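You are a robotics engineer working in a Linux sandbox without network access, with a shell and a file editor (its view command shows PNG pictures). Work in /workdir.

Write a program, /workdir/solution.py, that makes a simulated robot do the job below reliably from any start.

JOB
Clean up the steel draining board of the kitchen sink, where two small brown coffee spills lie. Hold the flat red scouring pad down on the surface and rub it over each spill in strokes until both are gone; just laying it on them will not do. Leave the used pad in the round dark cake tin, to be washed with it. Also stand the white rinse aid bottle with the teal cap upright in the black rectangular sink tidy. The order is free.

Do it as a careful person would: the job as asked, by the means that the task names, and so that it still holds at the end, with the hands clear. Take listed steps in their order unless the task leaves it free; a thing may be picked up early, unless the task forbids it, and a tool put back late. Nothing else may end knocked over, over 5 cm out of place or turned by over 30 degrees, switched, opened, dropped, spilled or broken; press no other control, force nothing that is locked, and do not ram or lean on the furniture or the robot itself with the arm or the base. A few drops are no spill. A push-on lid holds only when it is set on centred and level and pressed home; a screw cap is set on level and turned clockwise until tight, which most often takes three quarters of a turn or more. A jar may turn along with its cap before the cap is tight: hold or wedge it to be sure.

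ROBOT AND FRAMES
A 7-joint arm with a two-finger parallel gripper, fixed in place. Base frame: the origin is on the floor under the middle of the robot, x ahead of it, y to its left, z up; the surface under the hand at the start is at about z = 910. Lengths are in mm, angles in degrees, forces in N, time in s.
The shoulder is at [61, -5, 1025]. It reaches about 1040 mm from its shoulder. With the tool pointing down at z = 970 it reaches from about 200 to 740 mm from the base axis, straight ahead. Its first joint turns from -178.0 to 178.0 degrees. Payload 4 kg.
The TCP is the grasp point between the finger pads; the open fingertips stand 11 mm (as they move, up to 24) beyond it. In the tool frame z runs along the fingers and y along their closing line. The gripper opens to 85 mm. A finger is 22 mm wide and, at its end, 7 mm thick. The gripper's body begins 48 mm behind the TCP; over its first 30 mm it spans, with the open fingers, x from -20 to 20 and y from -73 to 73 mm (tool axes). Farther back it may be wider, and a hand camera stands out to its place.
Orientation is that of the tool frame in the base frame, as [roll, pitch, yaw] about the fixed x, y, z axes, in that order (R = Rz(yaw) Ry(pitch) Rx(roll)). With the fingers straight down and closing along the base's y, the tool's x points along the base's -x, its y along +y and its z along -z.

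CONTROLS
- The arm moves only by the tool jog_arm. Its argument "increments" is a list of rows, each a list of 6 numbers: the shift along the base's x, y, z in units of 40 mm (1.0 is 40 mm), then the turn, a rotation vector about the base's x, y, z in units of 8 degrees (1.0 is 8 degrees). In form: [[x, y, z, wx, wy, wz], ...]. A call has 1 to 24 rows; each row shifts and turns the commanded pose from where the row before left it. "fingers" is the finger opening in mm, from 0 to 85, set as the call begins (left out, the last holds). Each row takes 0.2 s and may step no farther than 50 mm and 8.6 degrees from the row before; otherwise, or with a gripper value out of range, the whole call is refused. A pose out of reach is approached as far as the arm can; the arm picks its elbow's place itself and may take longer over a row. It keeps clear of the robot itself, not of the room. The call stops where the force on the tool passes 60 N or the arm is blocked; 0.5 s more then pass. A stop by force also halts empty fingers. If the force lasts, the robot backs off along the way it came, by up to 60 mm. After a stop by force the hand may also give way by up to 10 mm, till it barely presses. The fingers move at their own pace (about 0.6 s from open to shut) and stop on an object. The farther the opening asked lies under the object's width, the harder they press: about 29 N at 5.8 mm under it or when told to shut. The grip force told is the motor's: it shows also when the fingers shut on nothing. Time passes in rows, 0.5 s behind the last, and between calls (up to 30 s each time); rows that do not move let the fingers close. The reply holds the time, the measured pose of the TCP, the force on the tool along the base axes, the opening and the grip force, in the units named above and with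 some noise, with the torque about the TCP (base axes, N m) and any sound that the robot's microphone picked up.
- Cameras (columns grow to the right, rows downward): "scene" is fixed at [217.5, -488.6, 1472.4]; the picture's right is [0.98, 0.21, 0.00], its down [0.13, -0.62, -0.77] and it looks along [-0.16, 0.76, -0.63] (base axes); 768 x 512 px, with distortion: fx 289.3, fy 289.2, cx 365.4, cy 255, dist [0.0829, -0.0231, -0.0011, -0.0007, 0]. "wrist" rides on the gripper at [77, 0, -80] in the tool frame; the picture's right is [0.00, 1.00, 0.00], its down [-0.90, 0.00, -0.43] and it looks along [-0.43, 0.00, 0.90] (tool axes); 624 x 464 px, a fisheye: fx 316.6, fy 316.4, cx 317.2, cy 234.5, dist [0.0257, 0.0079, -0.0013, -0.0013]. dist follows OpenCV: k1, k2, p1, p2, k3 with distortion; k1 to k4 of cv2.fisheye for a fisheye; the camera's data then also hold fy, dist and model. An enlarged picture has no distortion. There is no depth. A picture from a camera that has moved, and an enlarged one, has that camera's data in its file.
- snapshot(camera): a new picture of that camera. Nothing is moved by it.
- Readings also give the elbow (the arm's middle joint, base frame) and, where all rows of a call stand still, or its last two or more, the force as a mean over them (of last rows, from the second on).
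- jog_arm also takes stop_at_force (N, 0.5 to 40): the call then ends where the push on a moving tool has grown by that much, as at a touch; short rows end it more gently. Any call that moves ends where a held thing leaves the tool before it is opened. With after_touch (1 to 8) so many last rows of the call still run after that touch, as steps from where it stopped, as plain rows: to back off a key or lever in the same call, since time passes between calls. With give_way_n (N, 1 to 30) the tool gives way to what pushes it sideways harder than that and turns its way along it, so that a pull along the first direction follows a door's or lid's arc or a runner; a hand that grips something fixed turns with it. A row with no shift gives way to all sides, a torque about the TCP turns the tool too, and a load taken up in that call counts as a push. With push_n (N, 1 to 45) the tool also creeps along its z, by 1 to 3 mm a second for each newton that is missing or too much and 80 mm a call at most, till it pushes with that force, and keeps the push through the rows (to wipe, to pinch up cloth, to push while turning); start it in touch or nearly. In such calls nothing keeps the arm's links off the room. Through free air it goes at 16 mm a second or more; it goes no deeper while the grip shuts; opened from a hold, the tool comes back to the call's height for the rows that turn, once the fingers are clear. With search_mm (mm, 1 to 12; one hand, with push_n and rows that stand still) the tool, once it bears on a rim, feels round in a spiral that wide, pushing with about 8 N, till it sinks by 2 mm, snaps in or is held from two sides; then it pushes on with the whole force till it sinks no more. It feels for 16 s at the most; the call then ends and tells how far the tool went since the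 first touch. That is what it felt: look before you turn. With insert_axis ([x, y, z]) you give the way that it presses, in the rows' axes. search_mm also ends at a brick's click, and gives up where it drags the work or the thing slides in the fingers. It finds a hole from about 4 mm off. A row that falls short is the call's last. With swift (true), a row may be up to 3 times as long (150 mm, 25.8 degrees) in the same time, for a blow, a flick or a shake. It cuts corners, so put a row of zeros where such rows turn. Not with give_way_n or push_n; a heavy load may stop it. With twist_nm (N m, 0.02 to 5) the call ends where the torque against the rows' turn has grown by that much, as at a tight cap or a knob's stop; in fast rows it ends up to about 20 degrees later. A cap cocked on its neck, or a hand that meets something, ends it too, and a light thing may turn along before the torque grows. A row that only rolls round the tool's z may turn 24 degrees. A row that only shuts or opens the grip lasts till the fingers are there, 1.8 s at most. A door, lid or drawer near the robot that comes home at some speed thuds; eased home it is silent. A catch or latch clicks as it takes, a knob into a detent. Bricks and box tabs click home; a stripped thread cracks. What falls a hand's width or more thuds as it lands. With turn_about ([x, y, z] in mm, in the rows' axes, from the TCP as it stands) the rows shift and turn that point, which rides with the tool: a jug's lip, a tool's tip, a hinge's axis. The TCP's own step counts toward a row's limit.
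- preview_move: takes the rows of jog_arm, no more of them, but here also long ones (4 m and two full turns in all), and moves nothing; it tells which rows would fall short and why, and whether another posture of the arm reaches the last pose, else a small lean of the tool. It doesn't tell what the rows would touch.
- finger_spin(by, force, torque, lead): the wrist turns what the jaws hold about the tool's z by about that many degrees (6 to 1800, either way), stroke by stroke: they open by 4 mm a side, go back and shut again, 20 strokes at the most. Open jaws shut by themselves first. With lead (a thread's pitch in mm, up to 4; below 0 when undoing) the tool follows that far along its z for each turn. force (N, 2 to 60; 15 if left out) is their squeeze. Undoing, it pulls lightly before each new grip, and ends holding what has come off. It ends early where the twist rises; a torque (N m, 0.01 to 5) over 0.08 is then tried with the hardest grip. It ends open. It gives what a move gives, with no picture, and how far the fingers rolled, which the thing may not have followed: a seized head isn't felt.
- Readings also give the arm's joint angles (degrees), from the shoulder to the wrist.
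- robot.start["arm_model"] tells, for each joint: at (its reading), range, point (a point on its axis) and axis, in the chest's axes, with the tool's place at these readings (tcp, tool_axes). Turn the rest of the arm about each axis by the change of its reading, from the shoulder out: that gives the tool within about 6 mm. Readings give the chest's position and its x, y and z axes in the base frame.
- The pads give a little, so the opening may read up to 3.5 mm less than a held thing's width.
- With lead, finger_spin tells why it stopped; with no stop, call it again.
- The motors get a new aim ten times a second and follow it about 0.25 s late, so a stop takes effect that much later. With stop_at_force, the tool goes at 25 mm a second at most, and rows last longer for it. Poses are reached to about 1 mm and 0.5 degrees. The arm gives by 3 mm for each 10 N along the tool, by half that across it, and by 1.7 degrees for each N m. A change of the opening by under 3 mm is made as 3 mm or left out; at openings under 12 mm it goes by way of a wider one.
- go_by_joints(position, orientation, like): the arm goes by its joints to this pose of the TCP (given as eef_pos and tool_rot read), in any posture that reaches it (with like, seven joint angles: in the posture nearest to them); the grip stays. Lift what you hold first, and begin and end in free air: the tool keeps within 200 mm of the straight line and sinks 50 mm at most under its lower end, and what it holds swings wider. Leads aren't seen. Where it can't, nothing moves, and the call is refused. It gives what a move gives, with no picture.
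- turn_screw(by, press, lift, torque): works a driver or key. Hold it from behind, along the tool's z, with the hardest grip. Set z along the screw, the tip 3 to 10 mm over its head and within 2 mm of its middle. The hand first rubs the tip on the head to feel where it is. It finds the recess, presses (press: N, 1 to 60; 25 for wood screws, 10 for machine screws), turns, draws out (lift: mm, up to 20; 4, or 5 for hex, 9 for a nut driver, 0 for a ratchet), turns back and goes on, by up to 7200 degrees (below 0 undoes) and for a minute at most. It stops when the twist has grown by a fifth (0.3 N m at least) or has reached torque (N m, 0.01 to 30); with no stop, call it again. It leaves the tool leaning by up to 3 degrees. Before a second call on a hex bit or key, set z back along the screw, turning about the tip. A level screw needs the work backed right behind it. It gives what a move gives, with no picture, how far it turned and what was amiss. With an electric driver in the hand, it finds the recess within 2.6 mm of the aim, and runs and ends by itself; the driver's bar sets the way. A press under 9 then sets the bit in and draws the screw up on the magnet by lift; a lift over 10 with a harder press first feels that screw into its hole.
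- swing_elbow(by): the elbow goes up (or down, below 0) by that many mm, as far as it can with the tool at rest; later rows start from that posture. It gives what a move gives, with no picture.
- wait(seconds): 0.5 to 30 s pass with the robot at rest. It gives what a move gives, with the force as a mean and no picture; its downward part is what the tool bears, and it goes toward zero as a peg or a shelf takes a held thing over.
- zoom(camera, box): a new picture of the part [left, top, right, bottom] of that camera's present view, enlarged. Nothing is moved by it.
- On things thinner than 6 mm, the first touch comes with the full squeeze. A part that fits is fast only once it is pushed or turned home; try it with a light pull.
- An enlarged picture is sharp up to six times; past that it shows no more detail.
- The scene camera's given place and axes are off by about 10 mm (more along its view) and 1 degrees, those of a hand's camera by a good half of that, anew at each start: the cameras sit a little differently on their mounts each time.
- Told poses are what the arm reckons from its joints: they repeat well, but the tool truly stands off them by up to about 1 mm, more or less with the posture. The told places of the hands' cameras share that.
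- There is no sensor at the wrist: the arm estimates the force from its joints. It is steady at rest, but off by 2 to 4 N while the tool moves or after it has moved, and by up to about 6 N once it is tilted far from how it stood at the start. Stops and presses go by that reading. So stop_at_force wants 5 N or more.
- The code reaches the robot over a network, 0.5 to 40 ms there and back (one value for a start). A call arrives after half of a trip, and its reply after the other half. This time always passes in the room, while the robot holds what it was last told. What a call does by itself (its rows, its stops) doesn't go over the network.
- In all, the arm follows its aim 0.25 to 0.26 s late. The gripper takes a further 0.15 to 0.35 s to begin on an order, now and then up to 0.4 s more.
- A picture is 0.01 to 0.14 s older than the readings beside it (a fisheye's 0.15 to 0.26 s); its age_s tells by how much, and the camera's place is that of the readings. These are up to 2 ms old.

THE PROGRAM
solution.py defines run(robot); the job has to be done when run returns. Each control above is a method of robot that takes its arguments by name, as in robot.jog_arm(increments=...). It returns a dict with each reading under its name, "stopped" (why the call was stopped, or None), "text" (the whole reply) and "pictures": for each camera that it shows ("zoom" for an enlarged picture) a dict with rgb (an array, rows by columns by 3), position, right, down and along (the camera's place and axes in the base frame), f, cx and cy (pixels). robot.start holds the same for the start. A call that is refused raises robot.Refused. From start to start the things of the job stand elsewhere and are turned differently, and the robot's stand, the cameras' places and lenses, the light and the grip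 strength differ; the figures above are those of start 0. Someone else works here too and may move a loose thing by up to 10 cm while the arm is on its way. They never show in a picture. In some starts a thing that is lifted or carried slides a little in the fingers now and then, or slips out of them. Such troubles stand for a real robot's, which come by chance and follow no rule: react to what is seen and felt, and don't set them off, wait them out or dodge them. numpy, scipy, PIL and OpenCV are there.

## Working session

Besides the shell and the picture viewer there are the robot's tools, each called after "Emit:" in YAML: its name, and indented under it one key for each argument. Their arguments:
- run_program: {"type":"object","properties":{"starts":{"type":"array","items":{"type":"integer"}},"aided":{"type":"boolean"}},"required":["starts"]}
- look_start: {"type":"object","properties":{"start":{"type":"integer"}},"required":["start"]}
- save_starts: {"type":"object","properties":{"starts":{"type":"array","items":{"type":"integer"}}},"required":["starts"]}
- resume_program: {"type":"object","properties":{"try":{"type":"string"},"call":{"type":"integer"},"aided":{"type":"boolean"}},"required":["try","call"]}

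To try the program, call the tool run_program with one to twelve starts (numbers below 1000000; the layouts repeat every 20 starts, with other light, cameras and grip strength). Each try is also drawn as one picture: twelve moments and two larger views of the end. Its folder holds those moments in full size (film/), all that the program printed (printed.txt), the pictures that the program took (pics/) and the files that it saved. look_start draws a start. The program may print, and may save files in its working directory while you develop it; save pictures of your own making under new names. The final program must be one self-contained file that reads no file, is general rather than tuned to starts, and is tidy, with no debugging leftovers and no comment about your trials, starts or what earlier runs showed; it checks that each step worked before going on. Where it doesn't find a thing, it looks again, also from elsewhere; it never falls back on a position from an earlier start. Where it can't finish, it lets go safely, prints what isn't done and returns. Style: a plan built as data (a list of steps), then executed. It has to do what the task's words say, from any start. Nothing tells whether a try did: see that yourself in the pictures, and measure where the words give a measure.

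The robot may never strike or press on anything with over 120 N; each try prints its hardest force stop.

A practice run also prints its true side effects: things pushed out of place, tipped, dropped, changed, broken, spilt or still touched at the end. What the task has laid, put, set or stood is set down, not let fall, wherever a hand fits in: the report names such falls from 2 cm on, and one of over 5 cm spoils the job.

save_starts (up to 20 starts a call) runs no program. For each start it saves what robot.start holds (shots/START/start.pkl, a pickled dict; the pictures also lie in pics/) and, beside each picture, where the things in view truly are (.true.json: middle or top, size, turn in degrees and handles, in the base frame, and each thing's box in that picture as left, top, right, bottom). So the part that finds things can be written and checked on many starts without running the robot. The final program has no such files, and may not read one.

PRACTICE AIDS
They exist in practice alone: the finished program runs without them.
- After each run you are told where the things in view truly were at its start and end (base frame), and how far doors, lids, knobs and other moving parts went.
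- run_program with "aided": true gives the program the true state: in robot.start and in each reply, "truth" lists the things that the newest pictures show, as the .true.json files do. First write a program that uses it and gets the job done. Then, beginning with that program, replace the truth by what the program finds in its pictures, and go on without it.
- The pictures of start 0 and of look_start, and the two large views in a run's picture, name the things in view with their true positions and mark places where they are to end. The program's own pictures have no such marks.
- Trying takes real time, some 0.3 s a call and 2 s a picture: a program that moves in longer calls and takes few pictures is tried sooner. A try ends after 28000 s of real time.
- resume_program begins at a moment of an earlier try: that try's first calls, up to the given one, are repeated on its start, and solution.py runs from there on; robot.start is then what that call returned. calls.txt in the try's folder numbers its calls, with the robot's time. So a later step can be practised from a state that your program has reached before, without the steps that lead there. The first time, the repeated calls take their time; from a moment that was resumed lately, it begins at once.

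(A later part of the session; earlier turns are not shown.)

View /workdir/dev/w0.png

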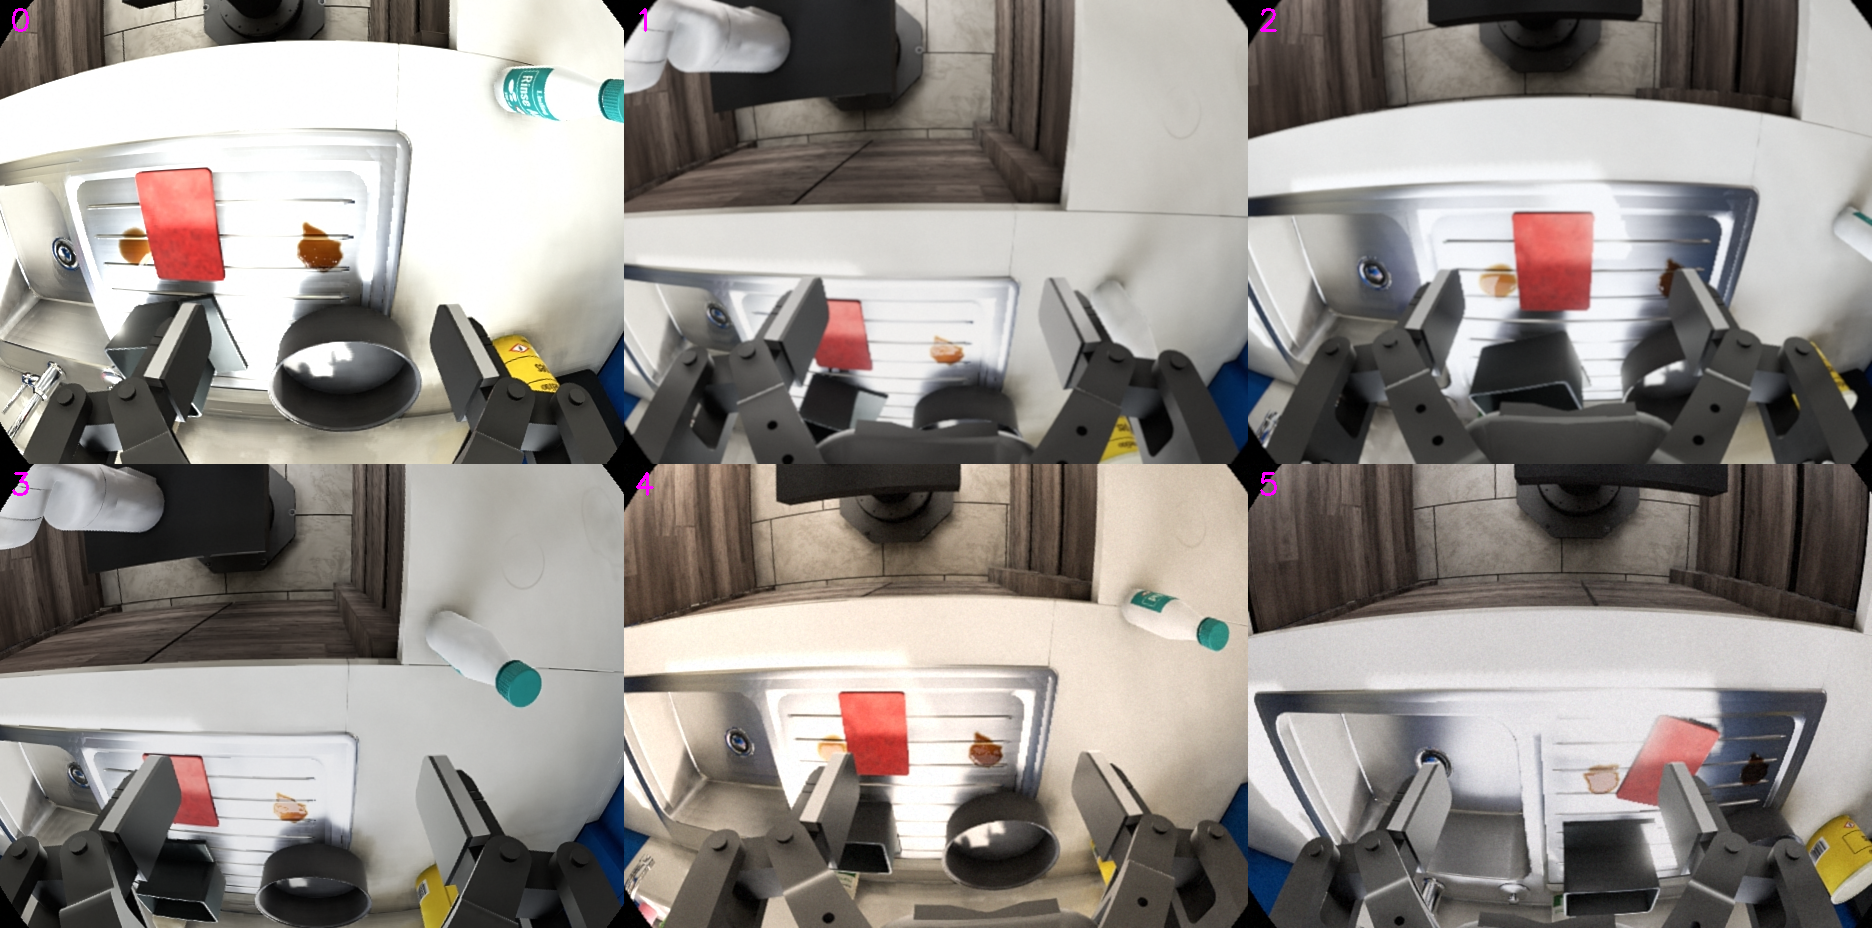

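View /workdir/dev/s0.png

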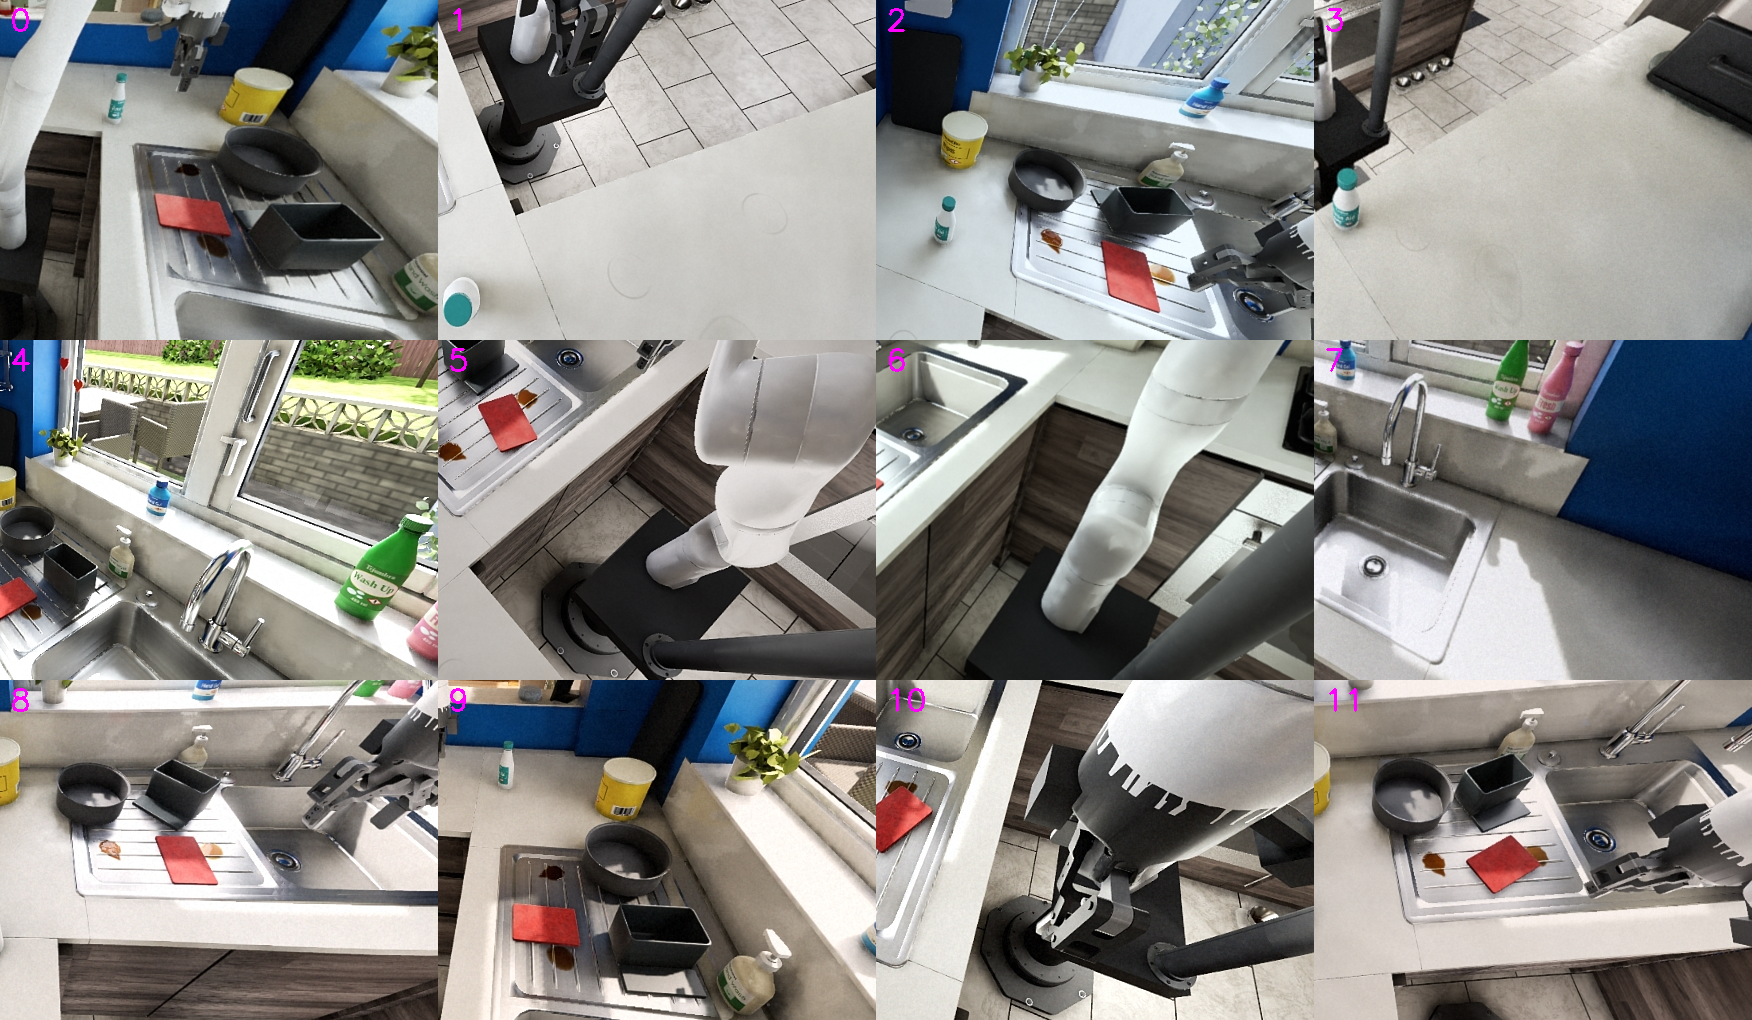

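View /workdir/dev/w6.png

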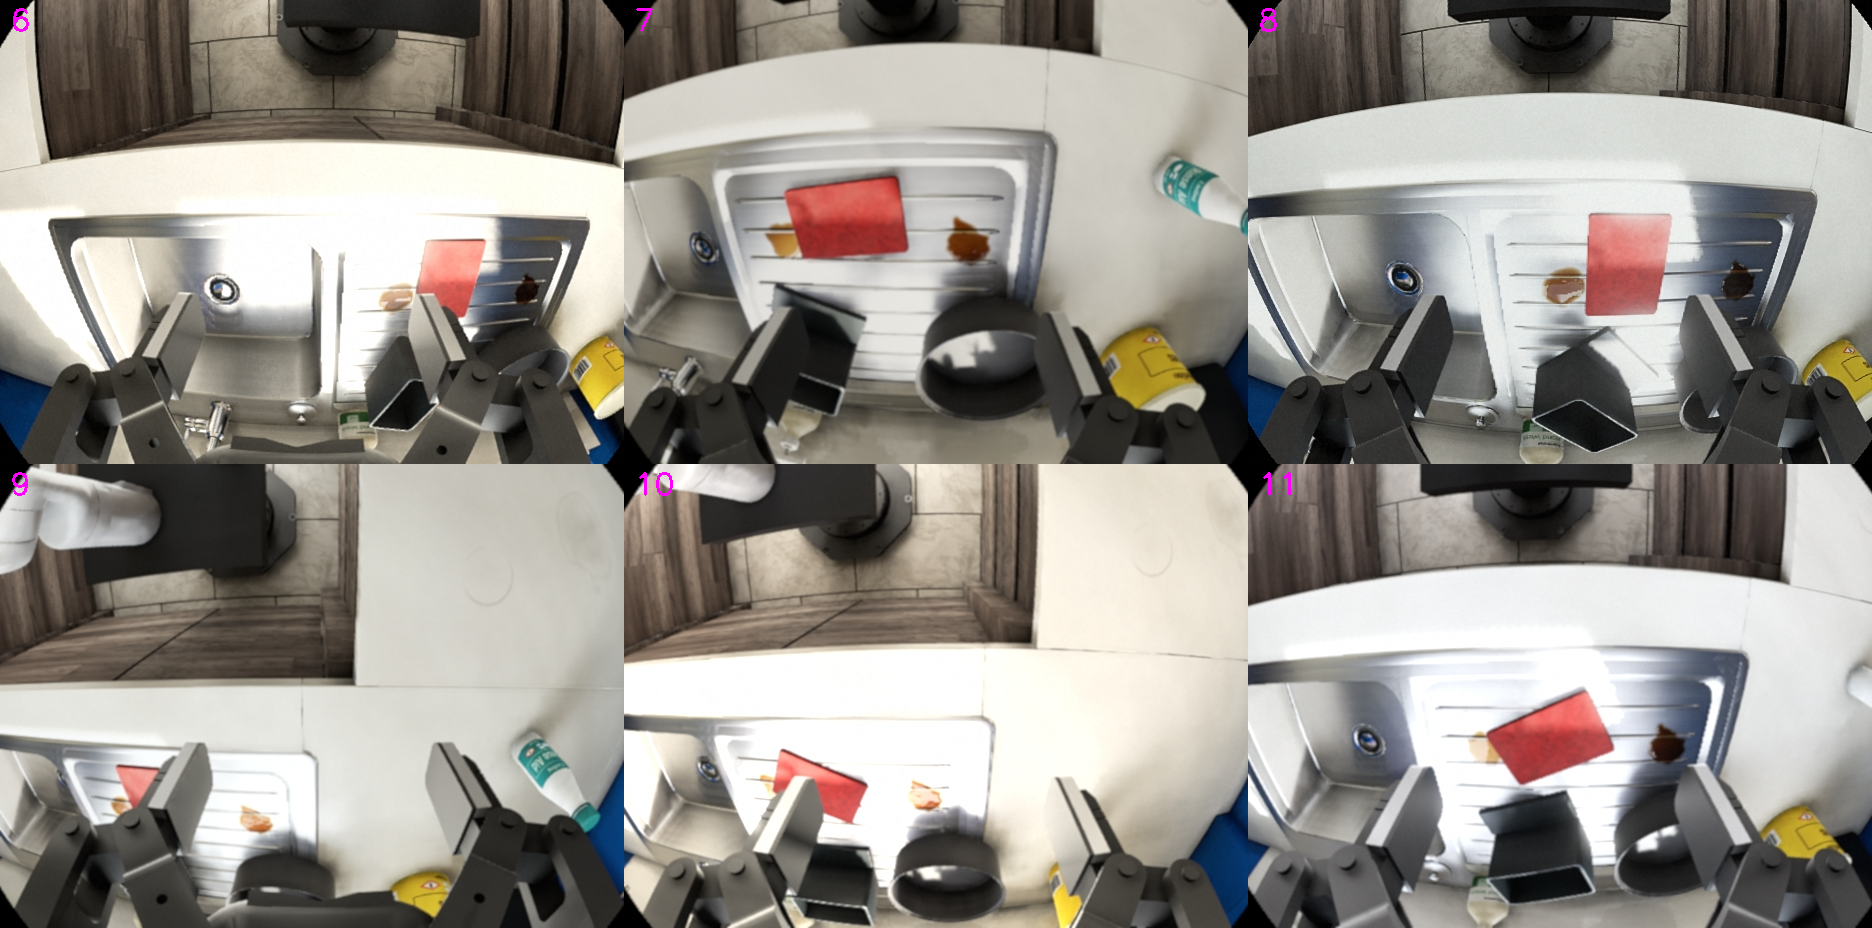

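View /workdir/dev/w12.png

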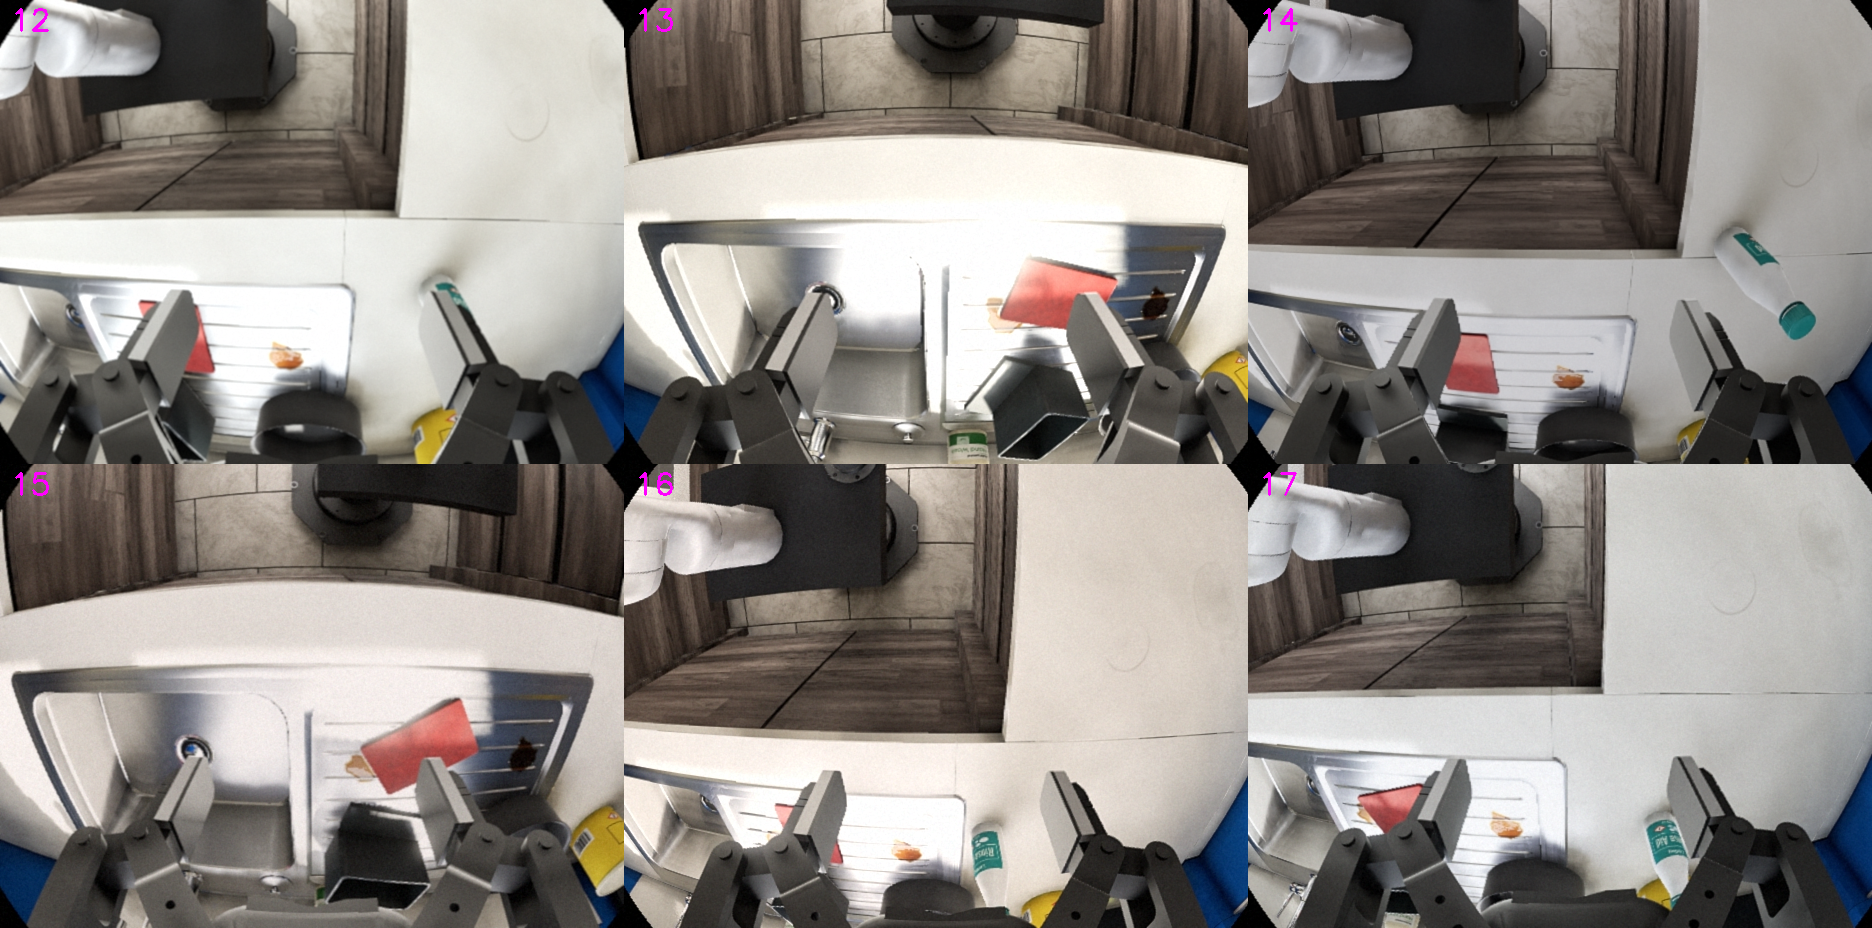

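```bash
cd /workdir; cat > dev/info.py <<'E'
import pickle, json, numpy as np, cv2
from scipy.spatial.transform import Rotation as Rot
np.set_printoptions(precision=2,suppress=True,linewidth=200)
for i in range(20):
    d=pickle.load(open(f'shots/{i}/start.pkl','rb'))
    R=Rot.from_euler('xyz',d['tool_rot'],degrees=True).as_matrix()
    w=d['pictures']['wrist']; s=d['pictures']['scene']
    print(i,R.T@(w['position']-d['eef_pos']),R.T@w['along'],R.T@w['right'],w['f'],w['rgb'].shape,w['model'],'|',s['f'],s['rgb'].shape,s['model'], d['joint angles'])
for i in range(20):
    T={}
    for c in ('scene','wrist'):
        for x in json.load(open(f'shots/{i}/pics/000_{c}.true.json'))['things']:
            T[x['name']+('_top' if 'top' in x else '')]=x
    print(i,' | '.join(f"{k[:9]}{'T' if k.endswith('_top') else ''} {[int(a) for a in v.get('centre',v.get('top'))]} {int(v['yaw'])}" for k,v in sorted(T.items()) if k not in('lid','cake tin')))
E
python3 dev/info.py
```

```text
0 [ 77.3    0.57 -80.1 ] [-0.43  0.    0.9 ] [ 0.  1. -0.] 316.6 (464, 624, 3) fisheye | 289.3 (512, 768, 3) radial [12.5, 17.8, -24.5, 63.2, 7.4, 100.4, 145.3]
1 [ 76.4    0.21 -80.1 ] [-0.43 -0.    0.9 ] [-0.  1.  0.] 316.6 (464, 624, 3) fisheye | 292.0 (512, 768, 3) radial [59.4, 4.0, 1.0, 78.8, -0.2, 97.1, 121.8]
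2 [ 77.34   0.74 -79.76] [-0.43  0.    0.9 ] [-0.  1. -0.] 316.6 (464, 624, 3) fisheye | 266.7 (512, 768, 3) radial [-51.6, 17.1, -92.5, 80.7, 17.2, 99.7, 142.0]
3 [ 77.7  -0.4 -80.3] [-0.43 -0.    0.9 ] [-0.  1. -0.] 316.6 (464, 624, 3) fisheye | 286.6 (512, 768, 3) radial [57.4, 4.4, 0.0, 74.3, 0.0, 101.3, 122.6]
4 [ 77.16  -0.33 -80.23] [-0.43 -0.    0.9 ] [0. 1. 0.] 316.6 (464, 624, 3) fisheye | 309.2 (512, 768, 3) radial [21.8, 11.4, -13.5, 57.5, 2.9, 111.3, 146.0]
5 [ 77.64  -0.5  -80.14] [-0.43  0.    0.9 ] [0. 1. 0.] 316.6 (464, 624, 3) fisheye | 351.7 (512, 768, 3) radial [-128.9, -30.9, -67.2, 81.1, -30.4, 109.2, -126.0]
6 [ 75.9    0.07 -80.2 ] [-0.43 -0.    0.9 ] [0. 1. 0.] 316.6 (464, 624, 3) fisheye | 359.6 (512, 768, 3) radial [5.9, 1.4, 21.4, 74.1, -0.5, 104.6, -164.6]
7 [ 77.9    0.36 -79.9 ] [-0.43 -0.    0.9 ] [-0.  1.  0.] 316.6 (464, 624, 3) fisheye | 367.9 (512, 768, 3) radial [3.1, 15.8, -30.7, 62.6, 8.3, 103.6, 149.1]
8 [ 76.9   -0.93 -80.1 ] [-0.43  0.    0.9 ] [0. 1. 0.] 316.6 (464, 624, 3) fisheye | 275.0 (512, 768, 3) radial [-59.3, 19.1, -95.6, 80.9, 19.4, 100.4, 147.0]
9 [ 77.14  -1.   -80.07] [-0.43  0.    0.9 ] [0. 1. 0.] 316.6 (464, 624, 3) fisheye | 344.3 (512, 768, 3) radial [62.7, 4.4, 0.8, 78.4, -0.1, 97.2, 118.1]
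10 [ 76.5   -0.63 -80.2 ] [-0.43 -0.    0.9 ] [-0.  1.  0.] 316.6 (464, 624, 3) fisheye | 309.4 (512, 768, 3) radial [51.8, 16.3, 1.4, 57.4, -0.4, 106.3, 129.3]
11 [ 77.76   0.2  -80.14] [-0.43 -0.    0.9 ] [-0.  1.  0.] 316.6 (464, 624, 3) fisheye | 299.1 (512, 768, 3) radial [122.5, -19.0, 76.9, 78.6, 19.1, 104.9, 138.7]
12 [ 76.7  -1.  -80.1] [-0.43  0.    0.9 ] [-0.  1. -0.] 316.6 (464, 624, 3) fisheye | 363.6 (512, 768, 3) radial [60.8, 4.2, 0.8, 78.7, -0.1, 97.1, 120.1]
13 [ 77.56   0.3  -80.14] [-0.43 -0.    0.9 ] [0. 1. 0.] 316.6 (464, 624, 3) fisheye | 326.0 (512, 768, 3) radial [-122.7, -26.9, -71.2, 81.0, -26.6, 106.4, -134.4]
14 [ 76.9   -0.63 -80.1 ] [-0.43  0.    0.9 ] [ 0.  1. -0.] 316.6 (464, 624, 3) fisheye | 299.3 (512, 768, 3) radial [60.9, 4.2, 0.9, 78.7, -0.1, 97.1, 119.9]
15 [ 76.3    0.17 -80.  ] [-0.43 -0.    0.9 ] [-0.  1.  0.] 316.6 (464, 624, 3) fisheye | 296.5 (512, 768, 3) radial [-12.3, 0.8, 12.1, 82.2, -0.2, 96.9, -155.6]
16 [ 77.4    0.94 -80.3 ] [-0.43 -0.    0.9 ] [-0.  1.  0.] 316.6 (464, 624, 3) fisheye | 313.9 (512, 768, 3) radial [66.8, 4.7, 2.3, 78.1, -0.2, 97.2, 115.4]
17 [ 76.74   0.66 -80.07] [-0.43  0.    0.9 ] [-0.  1. -0.] 316.6 (464, 624, 3) fisheye | 306.3 (512, 768, 3) radial [61.7, 4.4, 0.3, 78.6, -0.1, 97.2, 118.6]
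18 [ 76.34   0.43 -79.87] [-0.43 -0.    0.9 ] [-0.  1.  0.] 316.6 (464, 624, 3) fisheye | 371.4 (512, 768, 3) radial [28.5, 14.1, -10.4, 67.1, 2.5, 99.1, 142.0]
19 [ 76.06  -0.44 -79.83] [-0.43  0.    0.9 ] [ 0.  1. -0.] 316.6 (464, 624, 3) fisheye | 360.2 (512, 768, 3) radial [-54.4, 19.1, -95.1, 80.8, 19.4, 100.4, 142.6]
0 cake tin_T [722, 239, 915] 180 | rinse aid [334, 423, 994] 33 | scouring  [508, 30, 913] 180 | sink tidy [695, 2, 958] 102
1 cake tin_T [722, 339, 915] 180 | rinse aid [431, 540, 994] 141 | scouring  [508, 130, 913] 180
2 cake tin_T [722, 289, 915] 180 | rinse aid [440, 540, 994] -141 | scouring  [508, 80, 913] 180 | sink tidy [715, 47, 958] 18
3 cake tin_T [722, 290, 915] 180 | rinse aid [256, 451, 994] 123 | scouring  [508, 80, 913] 180 | sink tidyT [735, 28, 912] -175
4 cake tin_T [772, 289, 915] 180 | rinse aid [347, 464, 994] -97 | scouring  [558, 80, 913] 180
5 cake tin_T [772, 290, 915] 180 | rinse aid [551, 692, 994] 69 | scouring  [564, 92, 913] 161 | sink tidyT [775, 19, 912] -180
6 cake tin_T [772, 339, 915] 180 | rinse aid [401, 522, 994] 118 | scouring  [558, 130, 913] 180
7 cake tin_T [722, 239, 915] 180 | rinse aid [434, 473, 994] -11 | scouring  [506, 48, 913] 95 | sink tidy [704, -39, 958] 158
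8 cake tin_T [722, 339, 915] 180 | rinse aid [284, 583, 994] 119 | scouring  [508, 130, 913] 180 | sink tidy [709, 106, 958] 130
9 cake tin_T [722, 239, 915] 180 | rinse aid [397, 624, 994] -68 | scouring  [508, 30, 913] 180
10 cake tin_T [772, 339, 915] 180 | rinse aid [669, 590, 994] -65 | scouring  [575, 129, 913] -116 | sink tidyT [820, 120, 912] 180
11 cake tin_T [722, 289, 915] 180 | rinse aid [429, 593, 994] 170 | scouring  [525, 87, 913] -65 | sink tidy [706, 60, 958] -162
12 cake tin_T [722, 289, 915] 180 | rinse aid [405, 465, 994] -147 | scouring  [508, 80, 913] 180
13 cake tin_T [772, 339, 915] 180 | rinse aid [427, 529, 994] -57 | scouring  [560, 120, 913] -105
14 cake tin_T [772, 339, 915] 180 | rinse aid [328, 518, 994] -142 | scouring  [558, 130, 913] 180 | sink tidyT [803, 100, 912] 174
15 cake tin_T [722, 239, 915] 180 | rinse aid [322, 460, 994] -79 | scouring  [515, 18, 913] 121 | sink tidy [703, -25, 958] 164
16 cake tin_T [772, 290, 915] 180 | rinse aid [528, 390, 994] -33 | scouring  [558, 80, 913] 180
17 cake tin_T [722, 239, 915] 180 | rinse aid [530, 454, 994] -100 | scouring  [517, 20, 913] 107
18 cake tin_T [722, 290, 915] 180 | rinse aid [446, 463, 994] 43 | scouring  [508, 80, 913] 180 | sink tidy [692, 66, 958] -170 | sink tidyT [719, 71, 912] -170
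19 cake tin_T [729, 170, 913] 90 | rinse aid [455, 624, 994] 157 | scouring  [490, 26, 913] -82 | sink tidyT [769, -58, 913] 173
```

```bash
cd /workdir; cat > dev/lib0.py <<'E'
import numpy as np, cv2, pickle, time
from scipy.spatial.transform import Rotation as Rot
np.set_printoptions(precision=1,suppress=True,linewidth=200)
def RR(r): return Rot.from_euler('xyz',r['tool_rot'],degrees=True).as_matrix()
DOWN=np.diag([-1.,1,-1])
def ori(yaw=0,tilt=0,roll=0):
    return Rot.from_euler('z',yaw,degrees=True).as_matrix()@Rot.from_euler('y',-tilt,degrees=True).as_matrix()@DOWN@Rot.from_euler('z',roll,degrees=True).as_matrix()
class A:
    def __init__(s,robot):
        s.r=robot; s.last=robot.start; s.n=0
    @property
    def p(s): return np.array(s.last['eef_pos'],float)
    @property
    def R(s): return RR(s.last)
    def log(s,tag=''):
        l=s.last
        print(tag,'t',l['clock'],'p',l['eef_pos'],'r',l['tool_rot'],'F',l['wrist_force'],'M',l['moment'],'w',l['gripper_width'],l['grip_force'],'stop',l['stopped'])
    def jog(s,rows,tag='',**k):
        s.last=s.r.jog_arm(increments=[[float(x) for x in r] for r in rows],**k); s.log(tag); return s.last
    def move(s,p,R=None,step=40,tag='',**k):
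        R=s.R if R is None else R
        d=np.array(p,float)-s.p; w=Rot.from_matrix(R@s.R.T).as_rotvec(degrees=True)
        n=int(max(1,np.ceil(np.linalg.norm(d)/step),np.ceil(np.linalg.norm(w)/8)))
        rows=[list(d/n/40)+list(w/n/8)]*n
        for i in range(0,n,24):
            s.jog(rows[i:i+24],tag,**k)
            if s.last['stopped']: break
        return s.last
    def grip(s,w): return s.jog([[0]*6]*4,'grip',fingers=w)
    def snap(s,cam='wrist',name=None):
        r=s.r.snapshot(camera=cam)
        if name: pickle.dump(r,open(name+'.pkl','wb'))
        return r
    def truth(s,name,r=None):
        r=r or s.last
        t=r.get('truth'); t=t['things'] if isinstance(t,dict) else t
        return [x for x in t if x['name']==name]
E
cat dev/lib0.py > solution.py; cat >> solution.py <<'E'
def run(robot):
    a=A(robot)
    print(robot.start.keys()); print(robot.start.get('truth'))
    r=a.move([500,100,1170],ori(0,0)); print(r['text']); print(r.keys(), r.get('pictures',{}).keys())
    a.snap(name='v0')
    a.move([560,100,1150],ori(0,-15)); a.snap(name='v1')
    a.move([500,30,1020],ori(0,0)); a.snap(name='v2')
    a.move([450,30,1000],ori(0,30)); a.snap(name='v3')
    a.move([500,30,1050],ori(0,0),fingers=0); a.snap(name='v4')
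    r=robot.zoom(camera='scene',box=[450,230,700,400]); print(r['text'])
    # height probes
    for x,y in [(380,130),(410,130),(425,130),(440,130),(470,130),(490,130),(520,130),(540,130),(560,130),(520,-60),(520,-80),(520,-95),(520,-110),(520,-125),(508,30)]:
        a.move([x,y,950],ori(0,0),tag='  over')
        a.move([x,y,915],ori(0,0),step=4,stop_at_force=5,tag='TOUCH')
        a.move([x,y,950],ori(0,0),tag='  up')
    print(a.last['text'])
E
```

```text
(no output)
```

Emit:
run_program:
  starts: [0]
  aided: true

```text
start 0: the program ran to its end; ended at 58 s after 56 calls; force stops 0; side effects: none; picture: runs/002_start0/film.png
truly, at the start (base frame, mm): rinse aid bottle middle [334.0, 423.0, 994.0], turned 33.0 degrees; scouring pad middle [508.0, 30.0, 913.0], turned 180.0 degrees; cake tin top [722.0, 239.0, 915.0], turned 180.0 degrees; lid middle [334.0, 423.0, 1073.0], turned 33.0 degrees; cake tin middle [722.0, 238.0, 949.0], turned 180.0 degrees; sink tidy middle [695.0, 2.0, 958.0], turned 102.0 degrees
truly, at the end (base frame, mm): rinse aid bottle middle [334.0, 423.0, 994.0], turned 33.0 degrees; scouring pad middle [508.0, 30.0, 912.0]; sink tidy middle [695.0, 2.0, 958.0], turned 102.0 degrees; cake tin middle [722.0, 238.0, 949.0], turned 180.0 degrees; soap dispenser middle [862.0, -90.0, 981.0], turned -90.0 degrees; plug middle [847.0, -208.0, 926.0], turned -90.0 degrees
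truly, parts that move: soap dispenser pump slides from 0 (shut) to 13 (open) mm: -0 at the start, -0 to -0 on the way, -0 at the end; cleaning cupboard door turns from 0 (shut) to 88 (open) degrees: 0 at the start, 0 to 0 on the way, 0 at the end; kitchen sink tap spout turns from 0 (shut) to 60 (open) degrees: 0 at the start, 0 to 0 on the way, 0 at the end
 w 0.0 23.8 stop None
  over t 45.2 p [521.0, -95.6, 949.6] r [179.8, -0.4, -180.0] F [0.2, 2.0, -0.3] M [-0.35, 0.04, -0.21] w 0.0 23.3 stop None
TOUCH t 47.1 p [520.2, -95.0, 932.2] r [179.9, -0.4, -180.0] F [0.7, 0.8, 0.3] M [-0.29, 0.0, -0.03] w 0.0 23.2 stop stopped in row 7: the force on the tool changed by as much as was asked; the commanded pose now lies on the row's line, as far along as the tool got
  up t 47.8 p [519.6, -94.6, 949.6] r [-179.7, 0.2, 180.0] F [-0.1, 1.4, -2.0] M [-0.3, -0.15, -0.1] w 0.0 23.0 stop None
  over t 48.5 p [520.7, -109.6, 949.8] r [179.8, 0.2, -179.9] F [-0.1, 2.3, -0.8] M [-0.43, -0.15, 0.1] w 0.0 23.3 stop None
TOUCH t 50.3 p [519.9, -109.9, 931.7] r [179.8, 0.1, -180.0] F [-0.1, 0.0, 2.1] M [-0.05, 0.05, 0.06] w 0.0 24.0 stop stopped in row 7: the force on the tool changed by as much as was asked; the commanded pose now lies on the row's line, as far along as the tool got
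  up t 51.0 p [519.6, -110.2, 950.2] r [-179.7, 0.2, -179.9] F [0.9, 2.0, -1.7] M [-0.46, -0.09, 0.02] w 0.0 23.0 stop None
  over t 51.7 p [520.7, -125.1, 949.8] r [179.8, -0.4, -179.9] F [0.9, 0.8, 0.9] M [-0.19, 0.27, 0.01] w 0.0 23.3 stop None
TOUCH t 53.5 p [519.9, -124.8, 932.0] r [179.9, -0.4, -179.9] F [0.2, 0.6, 1.8] M [-0.29, -0.05, 0.03] w 0.0 23.4 stop stopped in row 7: the force on the tool changed by as much as was asked; the commanded pose now lies on the row's line, as far along as the tool got
  up t 54.2 p [519.9, -124.8, 950.2] r [-179.9, 0.5, 179.7] F [-1.5, 0.3, -1.9] M [-0.06, -0.19, -0.11] w 0.0 22.8 stop None
  over t 55.5 p [507.4, 29.5, 949.5] r [-179.5, -0.1, -179.9] F [-0.4, 2.2, -0.6] M [-0.37, -0.03, 0.07] w 0.0 23.2 stop None
TOUCH t 57.3 p [509.2, 30.4, 936.7] r [-179.9, 0.0, -179.8] F [0.0, 1.1, 3.3] M [-0.18, 0.06, -0.01] w 0.0 18.1 stop stopped in row 6: the force on the tool changed by as much as was asked; the commanded pose now lies on the row's line, as far along as the tool got
  up t 58.0 p [506.7, 29.5, 948.6] r [179.6, -0.1, -180.0] F [0.5, 2.8, -0.8] M [-0.28, 0.04, -0.07] w 0.0 22.9 stop None
clock: 58.0
eef_pos: [506.7, 29.5, 948.6]
tool_rot: [179.6, -0.1, -180.0]
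wrist_force: [0.5, 2.8, -0.8]
moment: [-0.28, 0.04, -0.07]
gripper_width: 0.0
grip_force: 22.9
joint angles: [-30.0, 34.1, -53.0, 93.2, 28.6, 67.3, 150.4]
elbow: [257.1, -122.9, 1375.9]
joints allow a turn about the tool's z of: [360.0, -60.0]
chest position: [-0.1, 0.1, 1025.0]
chest axes: [[1.0, 0.0, 0.0], [0.0, 1.0, 0.0], [0.0, 0.0, 1.0]]
```

```bash
cd /workdir; ls runs/002_start0 runs/002_start0/pics | head -80; head -c 5000 runs/002_start0/printed.txt; grep TOUCH runs/002_start0/printed.txt | cut -c1-150; head -12 runs/002_start0/calls.txt | cut -c1-250
```

```text
runs/002_start0:
calls.txt
film
film.png
pics
printed.txt
solution.py
v0.pkl
v1.pkl
v2.pkl
v3.pkl
v4.pkl

runs/002_start0/pics:
000_scene.json
000_scene.png
000_wrist.json
000_wrist.png
002_wrist.json
002_wrist.png
004_wrist.json
004_wrist.png
006_wrist.json
006_wrist.png
009_wrist.json
009_wrist.png
011_wrist.json
011_wrist.png
012_zoom.json
012_zoom.png
dict_keys(['stopped', 'text', 'clock', 'eef_pos', 'tool_rot', 'wrist_force', 'moment', 'gripper_width', 'grip_force', 'joint angles', 'elbow', 'chest position', 'chest axes', 'truth', 'pictures', 'arm_model'])
[{'name': 'rinse aid bottle', 'centre': [334.0, 423.0, 994.0], 'size': [52.0, 52.0, 168.0], 'yaw': 33.0, 'tilt': 0, 'foot_top_z': [910.0, 1078.0]}, {'name': 'scouring pad', 'centre': [508.0, 30.0, 913.0], 'size': [150.0, 100.0, 9.0], 'yaw': 180.0, 'tilt': 0, 'foot_top_z': [908.0, 917.0]}, {'name': 'cake tin', 'top': [722.0, 239.0, 915.0], 'size': [146.0, 146.0], 'yaw': 180.0}, {'name': 'lid', 'centre': [334.0, 423.0, 1073.0], 'size': [32.0, 32.0, 16.0], 'yaw': 33.0, 'tilt': 0, 'foot_top_z': [1065.0, 1081.0]}, {'name': 'cake tin', 'centre': [722.0, 238.0, 949.0], 'size': [210.0, 207.0, 75.0], 'yaw': 180.0, 'tilt': 2, 'foot_top_z': [908.0, 990.0]},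 {'name': 'sink tidy', 'centre': [695.0, 2.0, 958.0], 'size': [145.0, 150.0, 100.0], 'yaw': 102.0, 'tilt': 0, 'foot_top_z': [908.0, 1008.0]}]
 t 1.5 p [499.7, 99.7, 1170.0] r [179.9, 0.0, 179.8] F [0.2, 0.8, -1.6] M [-0.2, 0.13, -0.14] w 85.2 0.1 stop None
clock: 1.5
eef_pos: [499.7, 99.7, 1170.0]
tool_rot: [179.9, 0.0, 179.8]
wrist_force: [0.2, 0.8, -1.6]
moment: [-0.2, 0.13, -0.14]
gripper_width: 85.2
grip_force: 0.1
joint angles: [0.0, 21.2, -21.6, 58.9, 7.7, 101.2, 161.1]
elbow: [210.1, -6.0, 1417.9]
joints allow a turn about the tool's z of: [360.0, -20.0]
chest position: [-0.1, 0.1, 1025.0]
chest axes: [[1.0, -0.0001, 0.0], [0.0001, 1.0, 0.0], [0.0, 0.0, 1.0]]
dict_keys(['stopped', 'text', 'clock', 'eef_pos', 'tool_rot', 'wrist_force', 'moment', 'gripper_width', 'grip_force', 'joint angles', 'elbow', "joints allow a turn about the tool's z of", 'chest position', 'chest axes', 'truth', 'pictures']) dict_keys([])
 t 2.7 p [543.2, 99.9, 1157.3] r [179.8, -9.8, -179.7] F [-0.7, 0.4, -2.3] M [-0.1, -0.05, 0.01] w 85.2 0.0 stop None
 t 4.5 p [499.4, 29.9, 1019.8] r [-179.9, -0.1, -179.9] F [0.2, 0.7, -2.2] M [0.04, 0.12, 0.03] w 85.2 0.1 stop None
 t 5.8 p [450.2, 29.9, 999.9] r [179.8, 30.1, 179.5] F [0.4, 1.9, 0.6] M [-0.34, 0.07, -0.15] w 85.2 0.1 stop None
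 t 7.3 p [500.7, 29.9, 1050.2] r [179.9, 0.1, -180.0] F [0.4, -1.1, -1.9] M [-0.01, 0.02, 0.11] w 0.0 23.3 stop None
3.07 times; it has an f, cx and cy of its own
  over t 9.0 p [379.1, 130.0, 949.9] r [179.9, -0.1, -179.9] F [1.6, 0.0, -1.6] M [-0.13, 0.17, -0.05] w 0.0 23.1 stop None
TOUCH t 10.7 p [380.5, 129.8, 933.9] r [179.8, -0.1, -179.9] F [-0.7, 0.5, -1.0] M [-0.1, -0.08, 0.03] w 0.0 24.0 stop stopped in row 6: the force on the tool changed by as much as was asked; the commanded pose now lies on the row's line, as far along as the tool got
  up t 11.4 p [380.1, 130.9, 949.7] r [-179.7, 0.0, -179.9] F [-1.1, 0.9, -1.4] M [-0.22, -0.21, 0.02] w 0.0 23.8 stop None
  over t 12.1 p [410.4, 129.2, 950.1] r [179.8, -0.3, -179.9] F [-0.9, 1.8, -1.9] M [-0.27, 0.0, -0.08] w 0.0 23.1 stop None
TOUCH t 13.7 p [410.2, 130.2, 936.9] r [179.9, -0.2, -179.9] F [-1.2, 0.2, -0.2] M [-0.08, -0.07, -0.08] w 0.0 23.8 stop stopped in row 5: the force on the tool changed by as much as was asked; the commanded pose now lies on the row's line, as far along as the tool got
  up t 14.4 p [409.4, 129.6, 950.2] r [-179.9, 0.3, 179.7] F [0.4, 1.3, -2.4] M [-0.24, 0.08, -0.02] w 0.0 23.5 stop None
  over t 15.1 p [425.1, 129.7, 949.8] r [-179.8, -0.2, -179.8] F [-0.5, 0.8, -1.6] M [-0.3, -0.05, -0.14] w 0.0 23.0 stop None
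TOUCH t 16.7 p [424.9, 129.7, 936.3] r [-179.8, -0.2, -179.8] F [0.1, 1.0, 0.2] M [-0.27, 0.25, 0.08] w 0.0 23.8 stop stopped in row 5: the force on the tool changed by as much as was asked; the commanded pose now lies on the row's line, as far along as the tool got
  up t 17.4 p [425.2, 130.5, 950.2] r [179.6, 0.3, 179.7] F [-1.9, 1.6, -1.7] M [-0.29, -0.25, 0.08] w 0.0 24.3 stop None
  over t 18.1 p [440.1, 129.6, 949.4] r [-179.8, -0.2, -179.8] F [-0.8, -0.8, -0.6] M [0.07, -0.28, 0.04] w 0.0 23.9 stop None
TOUCH t 19.9 p [439.8, 129.4, 932.0] r [-179.8, -0.2, -179.8] F [-1.1, 0.4, 0.5] M [-0.23, -0.01, 0.02] w 0.0 22.9 stop stopped in row 7: the force on the tool changed by as much as was asked; the commanded pose now lies on the row's line, as far along as the tool got
  up t 20.6 p [440.5, 130.2, 950.2] r [-180.0, 0.4, 179.7] F [0.5, 2.5, -1.0] M [-0.64, 0.09, -0.02] w 0.0 23.8 stop None
  over t 21.3 p [469.9, 130.5, 949.8] r [179.6, -0.4, -179.8] F [-0.5, 0.8, -0.3] M [-0.26, -0.1, 0.02] w 0.0 23.2 stop None
TOUCH t 23.2 p [469.6, 129.5, 932.0] r [179.7, -0.2, -179.8] F [-0.1, -0.1, -1.3] M [-0.18, -0.03, 0.11] w 0.0 23.3 stop stopped in row 7: the force on the tool changed by as much as was asked; the commanded pose now lies on the row's line, as far along as the tool got
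  up t 23.9 p [469.8, 129.9, 950.0] r [-179.6, 0.4, 179.8] F [1.3, 0.7, -1.8] M [-0.21, 0.16, -0.17] w 0.0 23.6 stop None
  over t 24.6 p [490.0, 130.1, 949.7] r [180.0, -0.3, 179.8] F [0.7, 0.1, -0.7] M [-0.05, 0.08, 0.01] w 0.0 TOUCH t 10.7 p [380.5, 129.8, 933.9] r [179.8, -0.1, -179.9] F [-0.7, 0.5, -1.0] M [-0.1, -0.08, 0.03] w 0.0 24.0 stop stopped in row 6: the force on 
TOUCH t 13.7 p [410.2, 130.2, 936.9] r [179.9, -0.2, -179.9] F [-1.2, 0.2, -0.2] M [-0.08, -0.07, -0.08] w 0.0 23.8 stop stopped in row 5: the force o
TOUCH t 16.7 p [424.9, 129.7, 936.3] r [-179.8, -0.2, -179.8] F [0.1, 1.0, 0.2] M [-0.27, 0.25, 0.08] w 0.0 23.8 stop stopped in row 5: the force on t
TOUCH t 19.9 p [439.8, 129.4, 932.0] r [-179.8, -0.2, -179.8] F [-1.1, 0.4, 0.5] M [-0.23, -0.01, 0.02] w 0.0 22.9 stop stopped in row 7: the force on
TOUCH t 23.2 p [469.6, 129.5, 932.0] r [179.7, -0.2, -179.8] F [-0.1, -0.1, -1.3] M [-0.18, -0.03, 0.11] w 0.0 23.3 stop stopped in row 7: the force o
TOUCH t 26.4 p [489.6, 130.2, 931.8] r [180.0, -0.2, 179.8] F [-0.4, 3.7, -0.7] M [-0.5, 0.06, -0.03] w 0.0 23.7 stop stopped in row 7: the force on t
TOUCH t 29.8 p [519.6, 129.5, 931.8] r [-180.0, -0.1, 179.9] F [-0.1, 0.9, 0.1] M [-0.14, 0.19, 0.06] w 0.0 23.5 stop stopped in row 7: the force on t
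TOUCH t 33.0 p [540.4, 129.7, 931.9] r [-180.0, -0.1, 179.9] F [-1.5, 1.6, -0.3] M [-0.46, -0.15, 0.04] w 0.0 23.1 stop stopped in row 6: the force on
TOUCH t 36.2 p [559.8, 130.6, 931.8] r [-180.0, -0.1, 179.9] F [-1.9, 1.6, 1.6] M [-0.42, -0.42, 0.09] w 0.0 23.3 stop stopped in row 7: the force on 
TOUCH t 40.5 p [520.6, -60.0, 931.8] r [-179.7, 0.1, 180.0] F [-0.4, 0.2, 1.4] M [-0.13, -0.1, 0.05] w 0.0 23.1 stop stopped in row 7: the force on th
TOUCH t 43.8 p [519.4, -79.2, 931.9] r [179.8, 0.0, -180.0] F [0.1, 0.7, -0.4] M [-0.2, -0.01, -0.13] w 0.0 23.6 stop stopped in row 7: the force on t
TOUCH t 47.1 p [520.2, -95.0, 932.2] r [179.9, -0.4, -180.0] F [0.7, 0.8, 0.3] M [-0.29, 0.0, -0.03] w 0.0 23.2 stop stopped in row 7: the force on th
TOUCH t 50.3 p [519.9, -109.9, 931.7] r [179.8, 0.1, -180.0] F [-0.1, 0.0, 2.1] M [-0.05, 0.05, 0.06] w 0.0 24.0 stop stopped in row 7: the force on t
TOUCH t 53.5 p [519.9, -124.8, 932.0] r [179.9, -0.4, -179.9] F [0.2, 0.6, 1.8] M [-0.29, -0.05, 0.03] w 0.0 23.4 stop stopped in row 7: the force on 
TOUCH t 57.3 p [509.2, 30.4, 936.7] r [-179.9, 0.0, -179.8] F [0.0, 1.1, 3.3] M [-0.18, 0.06, -0.01] w 0.0 18.1 stop stopped in row 6: the force on th
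1 1.5 s jog_arm
2 1.5 s snapshot
3 2.7 s jog_arm
4 2.7 s snapshot
5 4.5 s jog_arm
6 4.5 s snapshot
7 5.8 s jog_arm
8 5.8 s snapshot
9 7.3 s jog_arm
10 7.3 s snapshot
11 7.3 s zoom
12 9.0 s jog_arm
```

```bash
cd /workdir; cat > dev/m.py <<'E'
import sys,cv2,numpy as np
# m.py out cols scale files...
out,cols,sc=sys.argv[1],int(sys.argv[2]),float(sys.argv[3])
ims=[cv2.imread(f) for f in sys.argv[4:]]
ims=[cv2.resize(i,None,fx=sc,fy=sc,interpolation=cv2.INTER_AREA if sc<1 else cv2.INTER_CUBIC) for i in ims]
h=max(i.shape[0] for i in ims); w=max(i.shape[1] for i in ims)
rows=(len(ims)+cols-1)//cols
S=np.zeros((rows*h,cols*w,3),np.uint8)
for k,i in enumerate(ims):
    S[k//cols*h:k//cols*h+i.shape[0],k%cols*w:k%cols*w+i.shape[1]]=i
    cv2.putText(S,str(k),(k%cols*w+4,k//cols*h+16),0,.55,(255,0,255),2)
cv2.imwrite(out,S)
E
P=runs/002_start0/pics; python3 dev/m.py dev/o.png 3 1 $P/002_wrist.png $P/004_wrist.png $P/006_wrist.png $P/009_wrist.png $P/011_wrist.png $P/012_zoom.png
```

```text
(no output)
```

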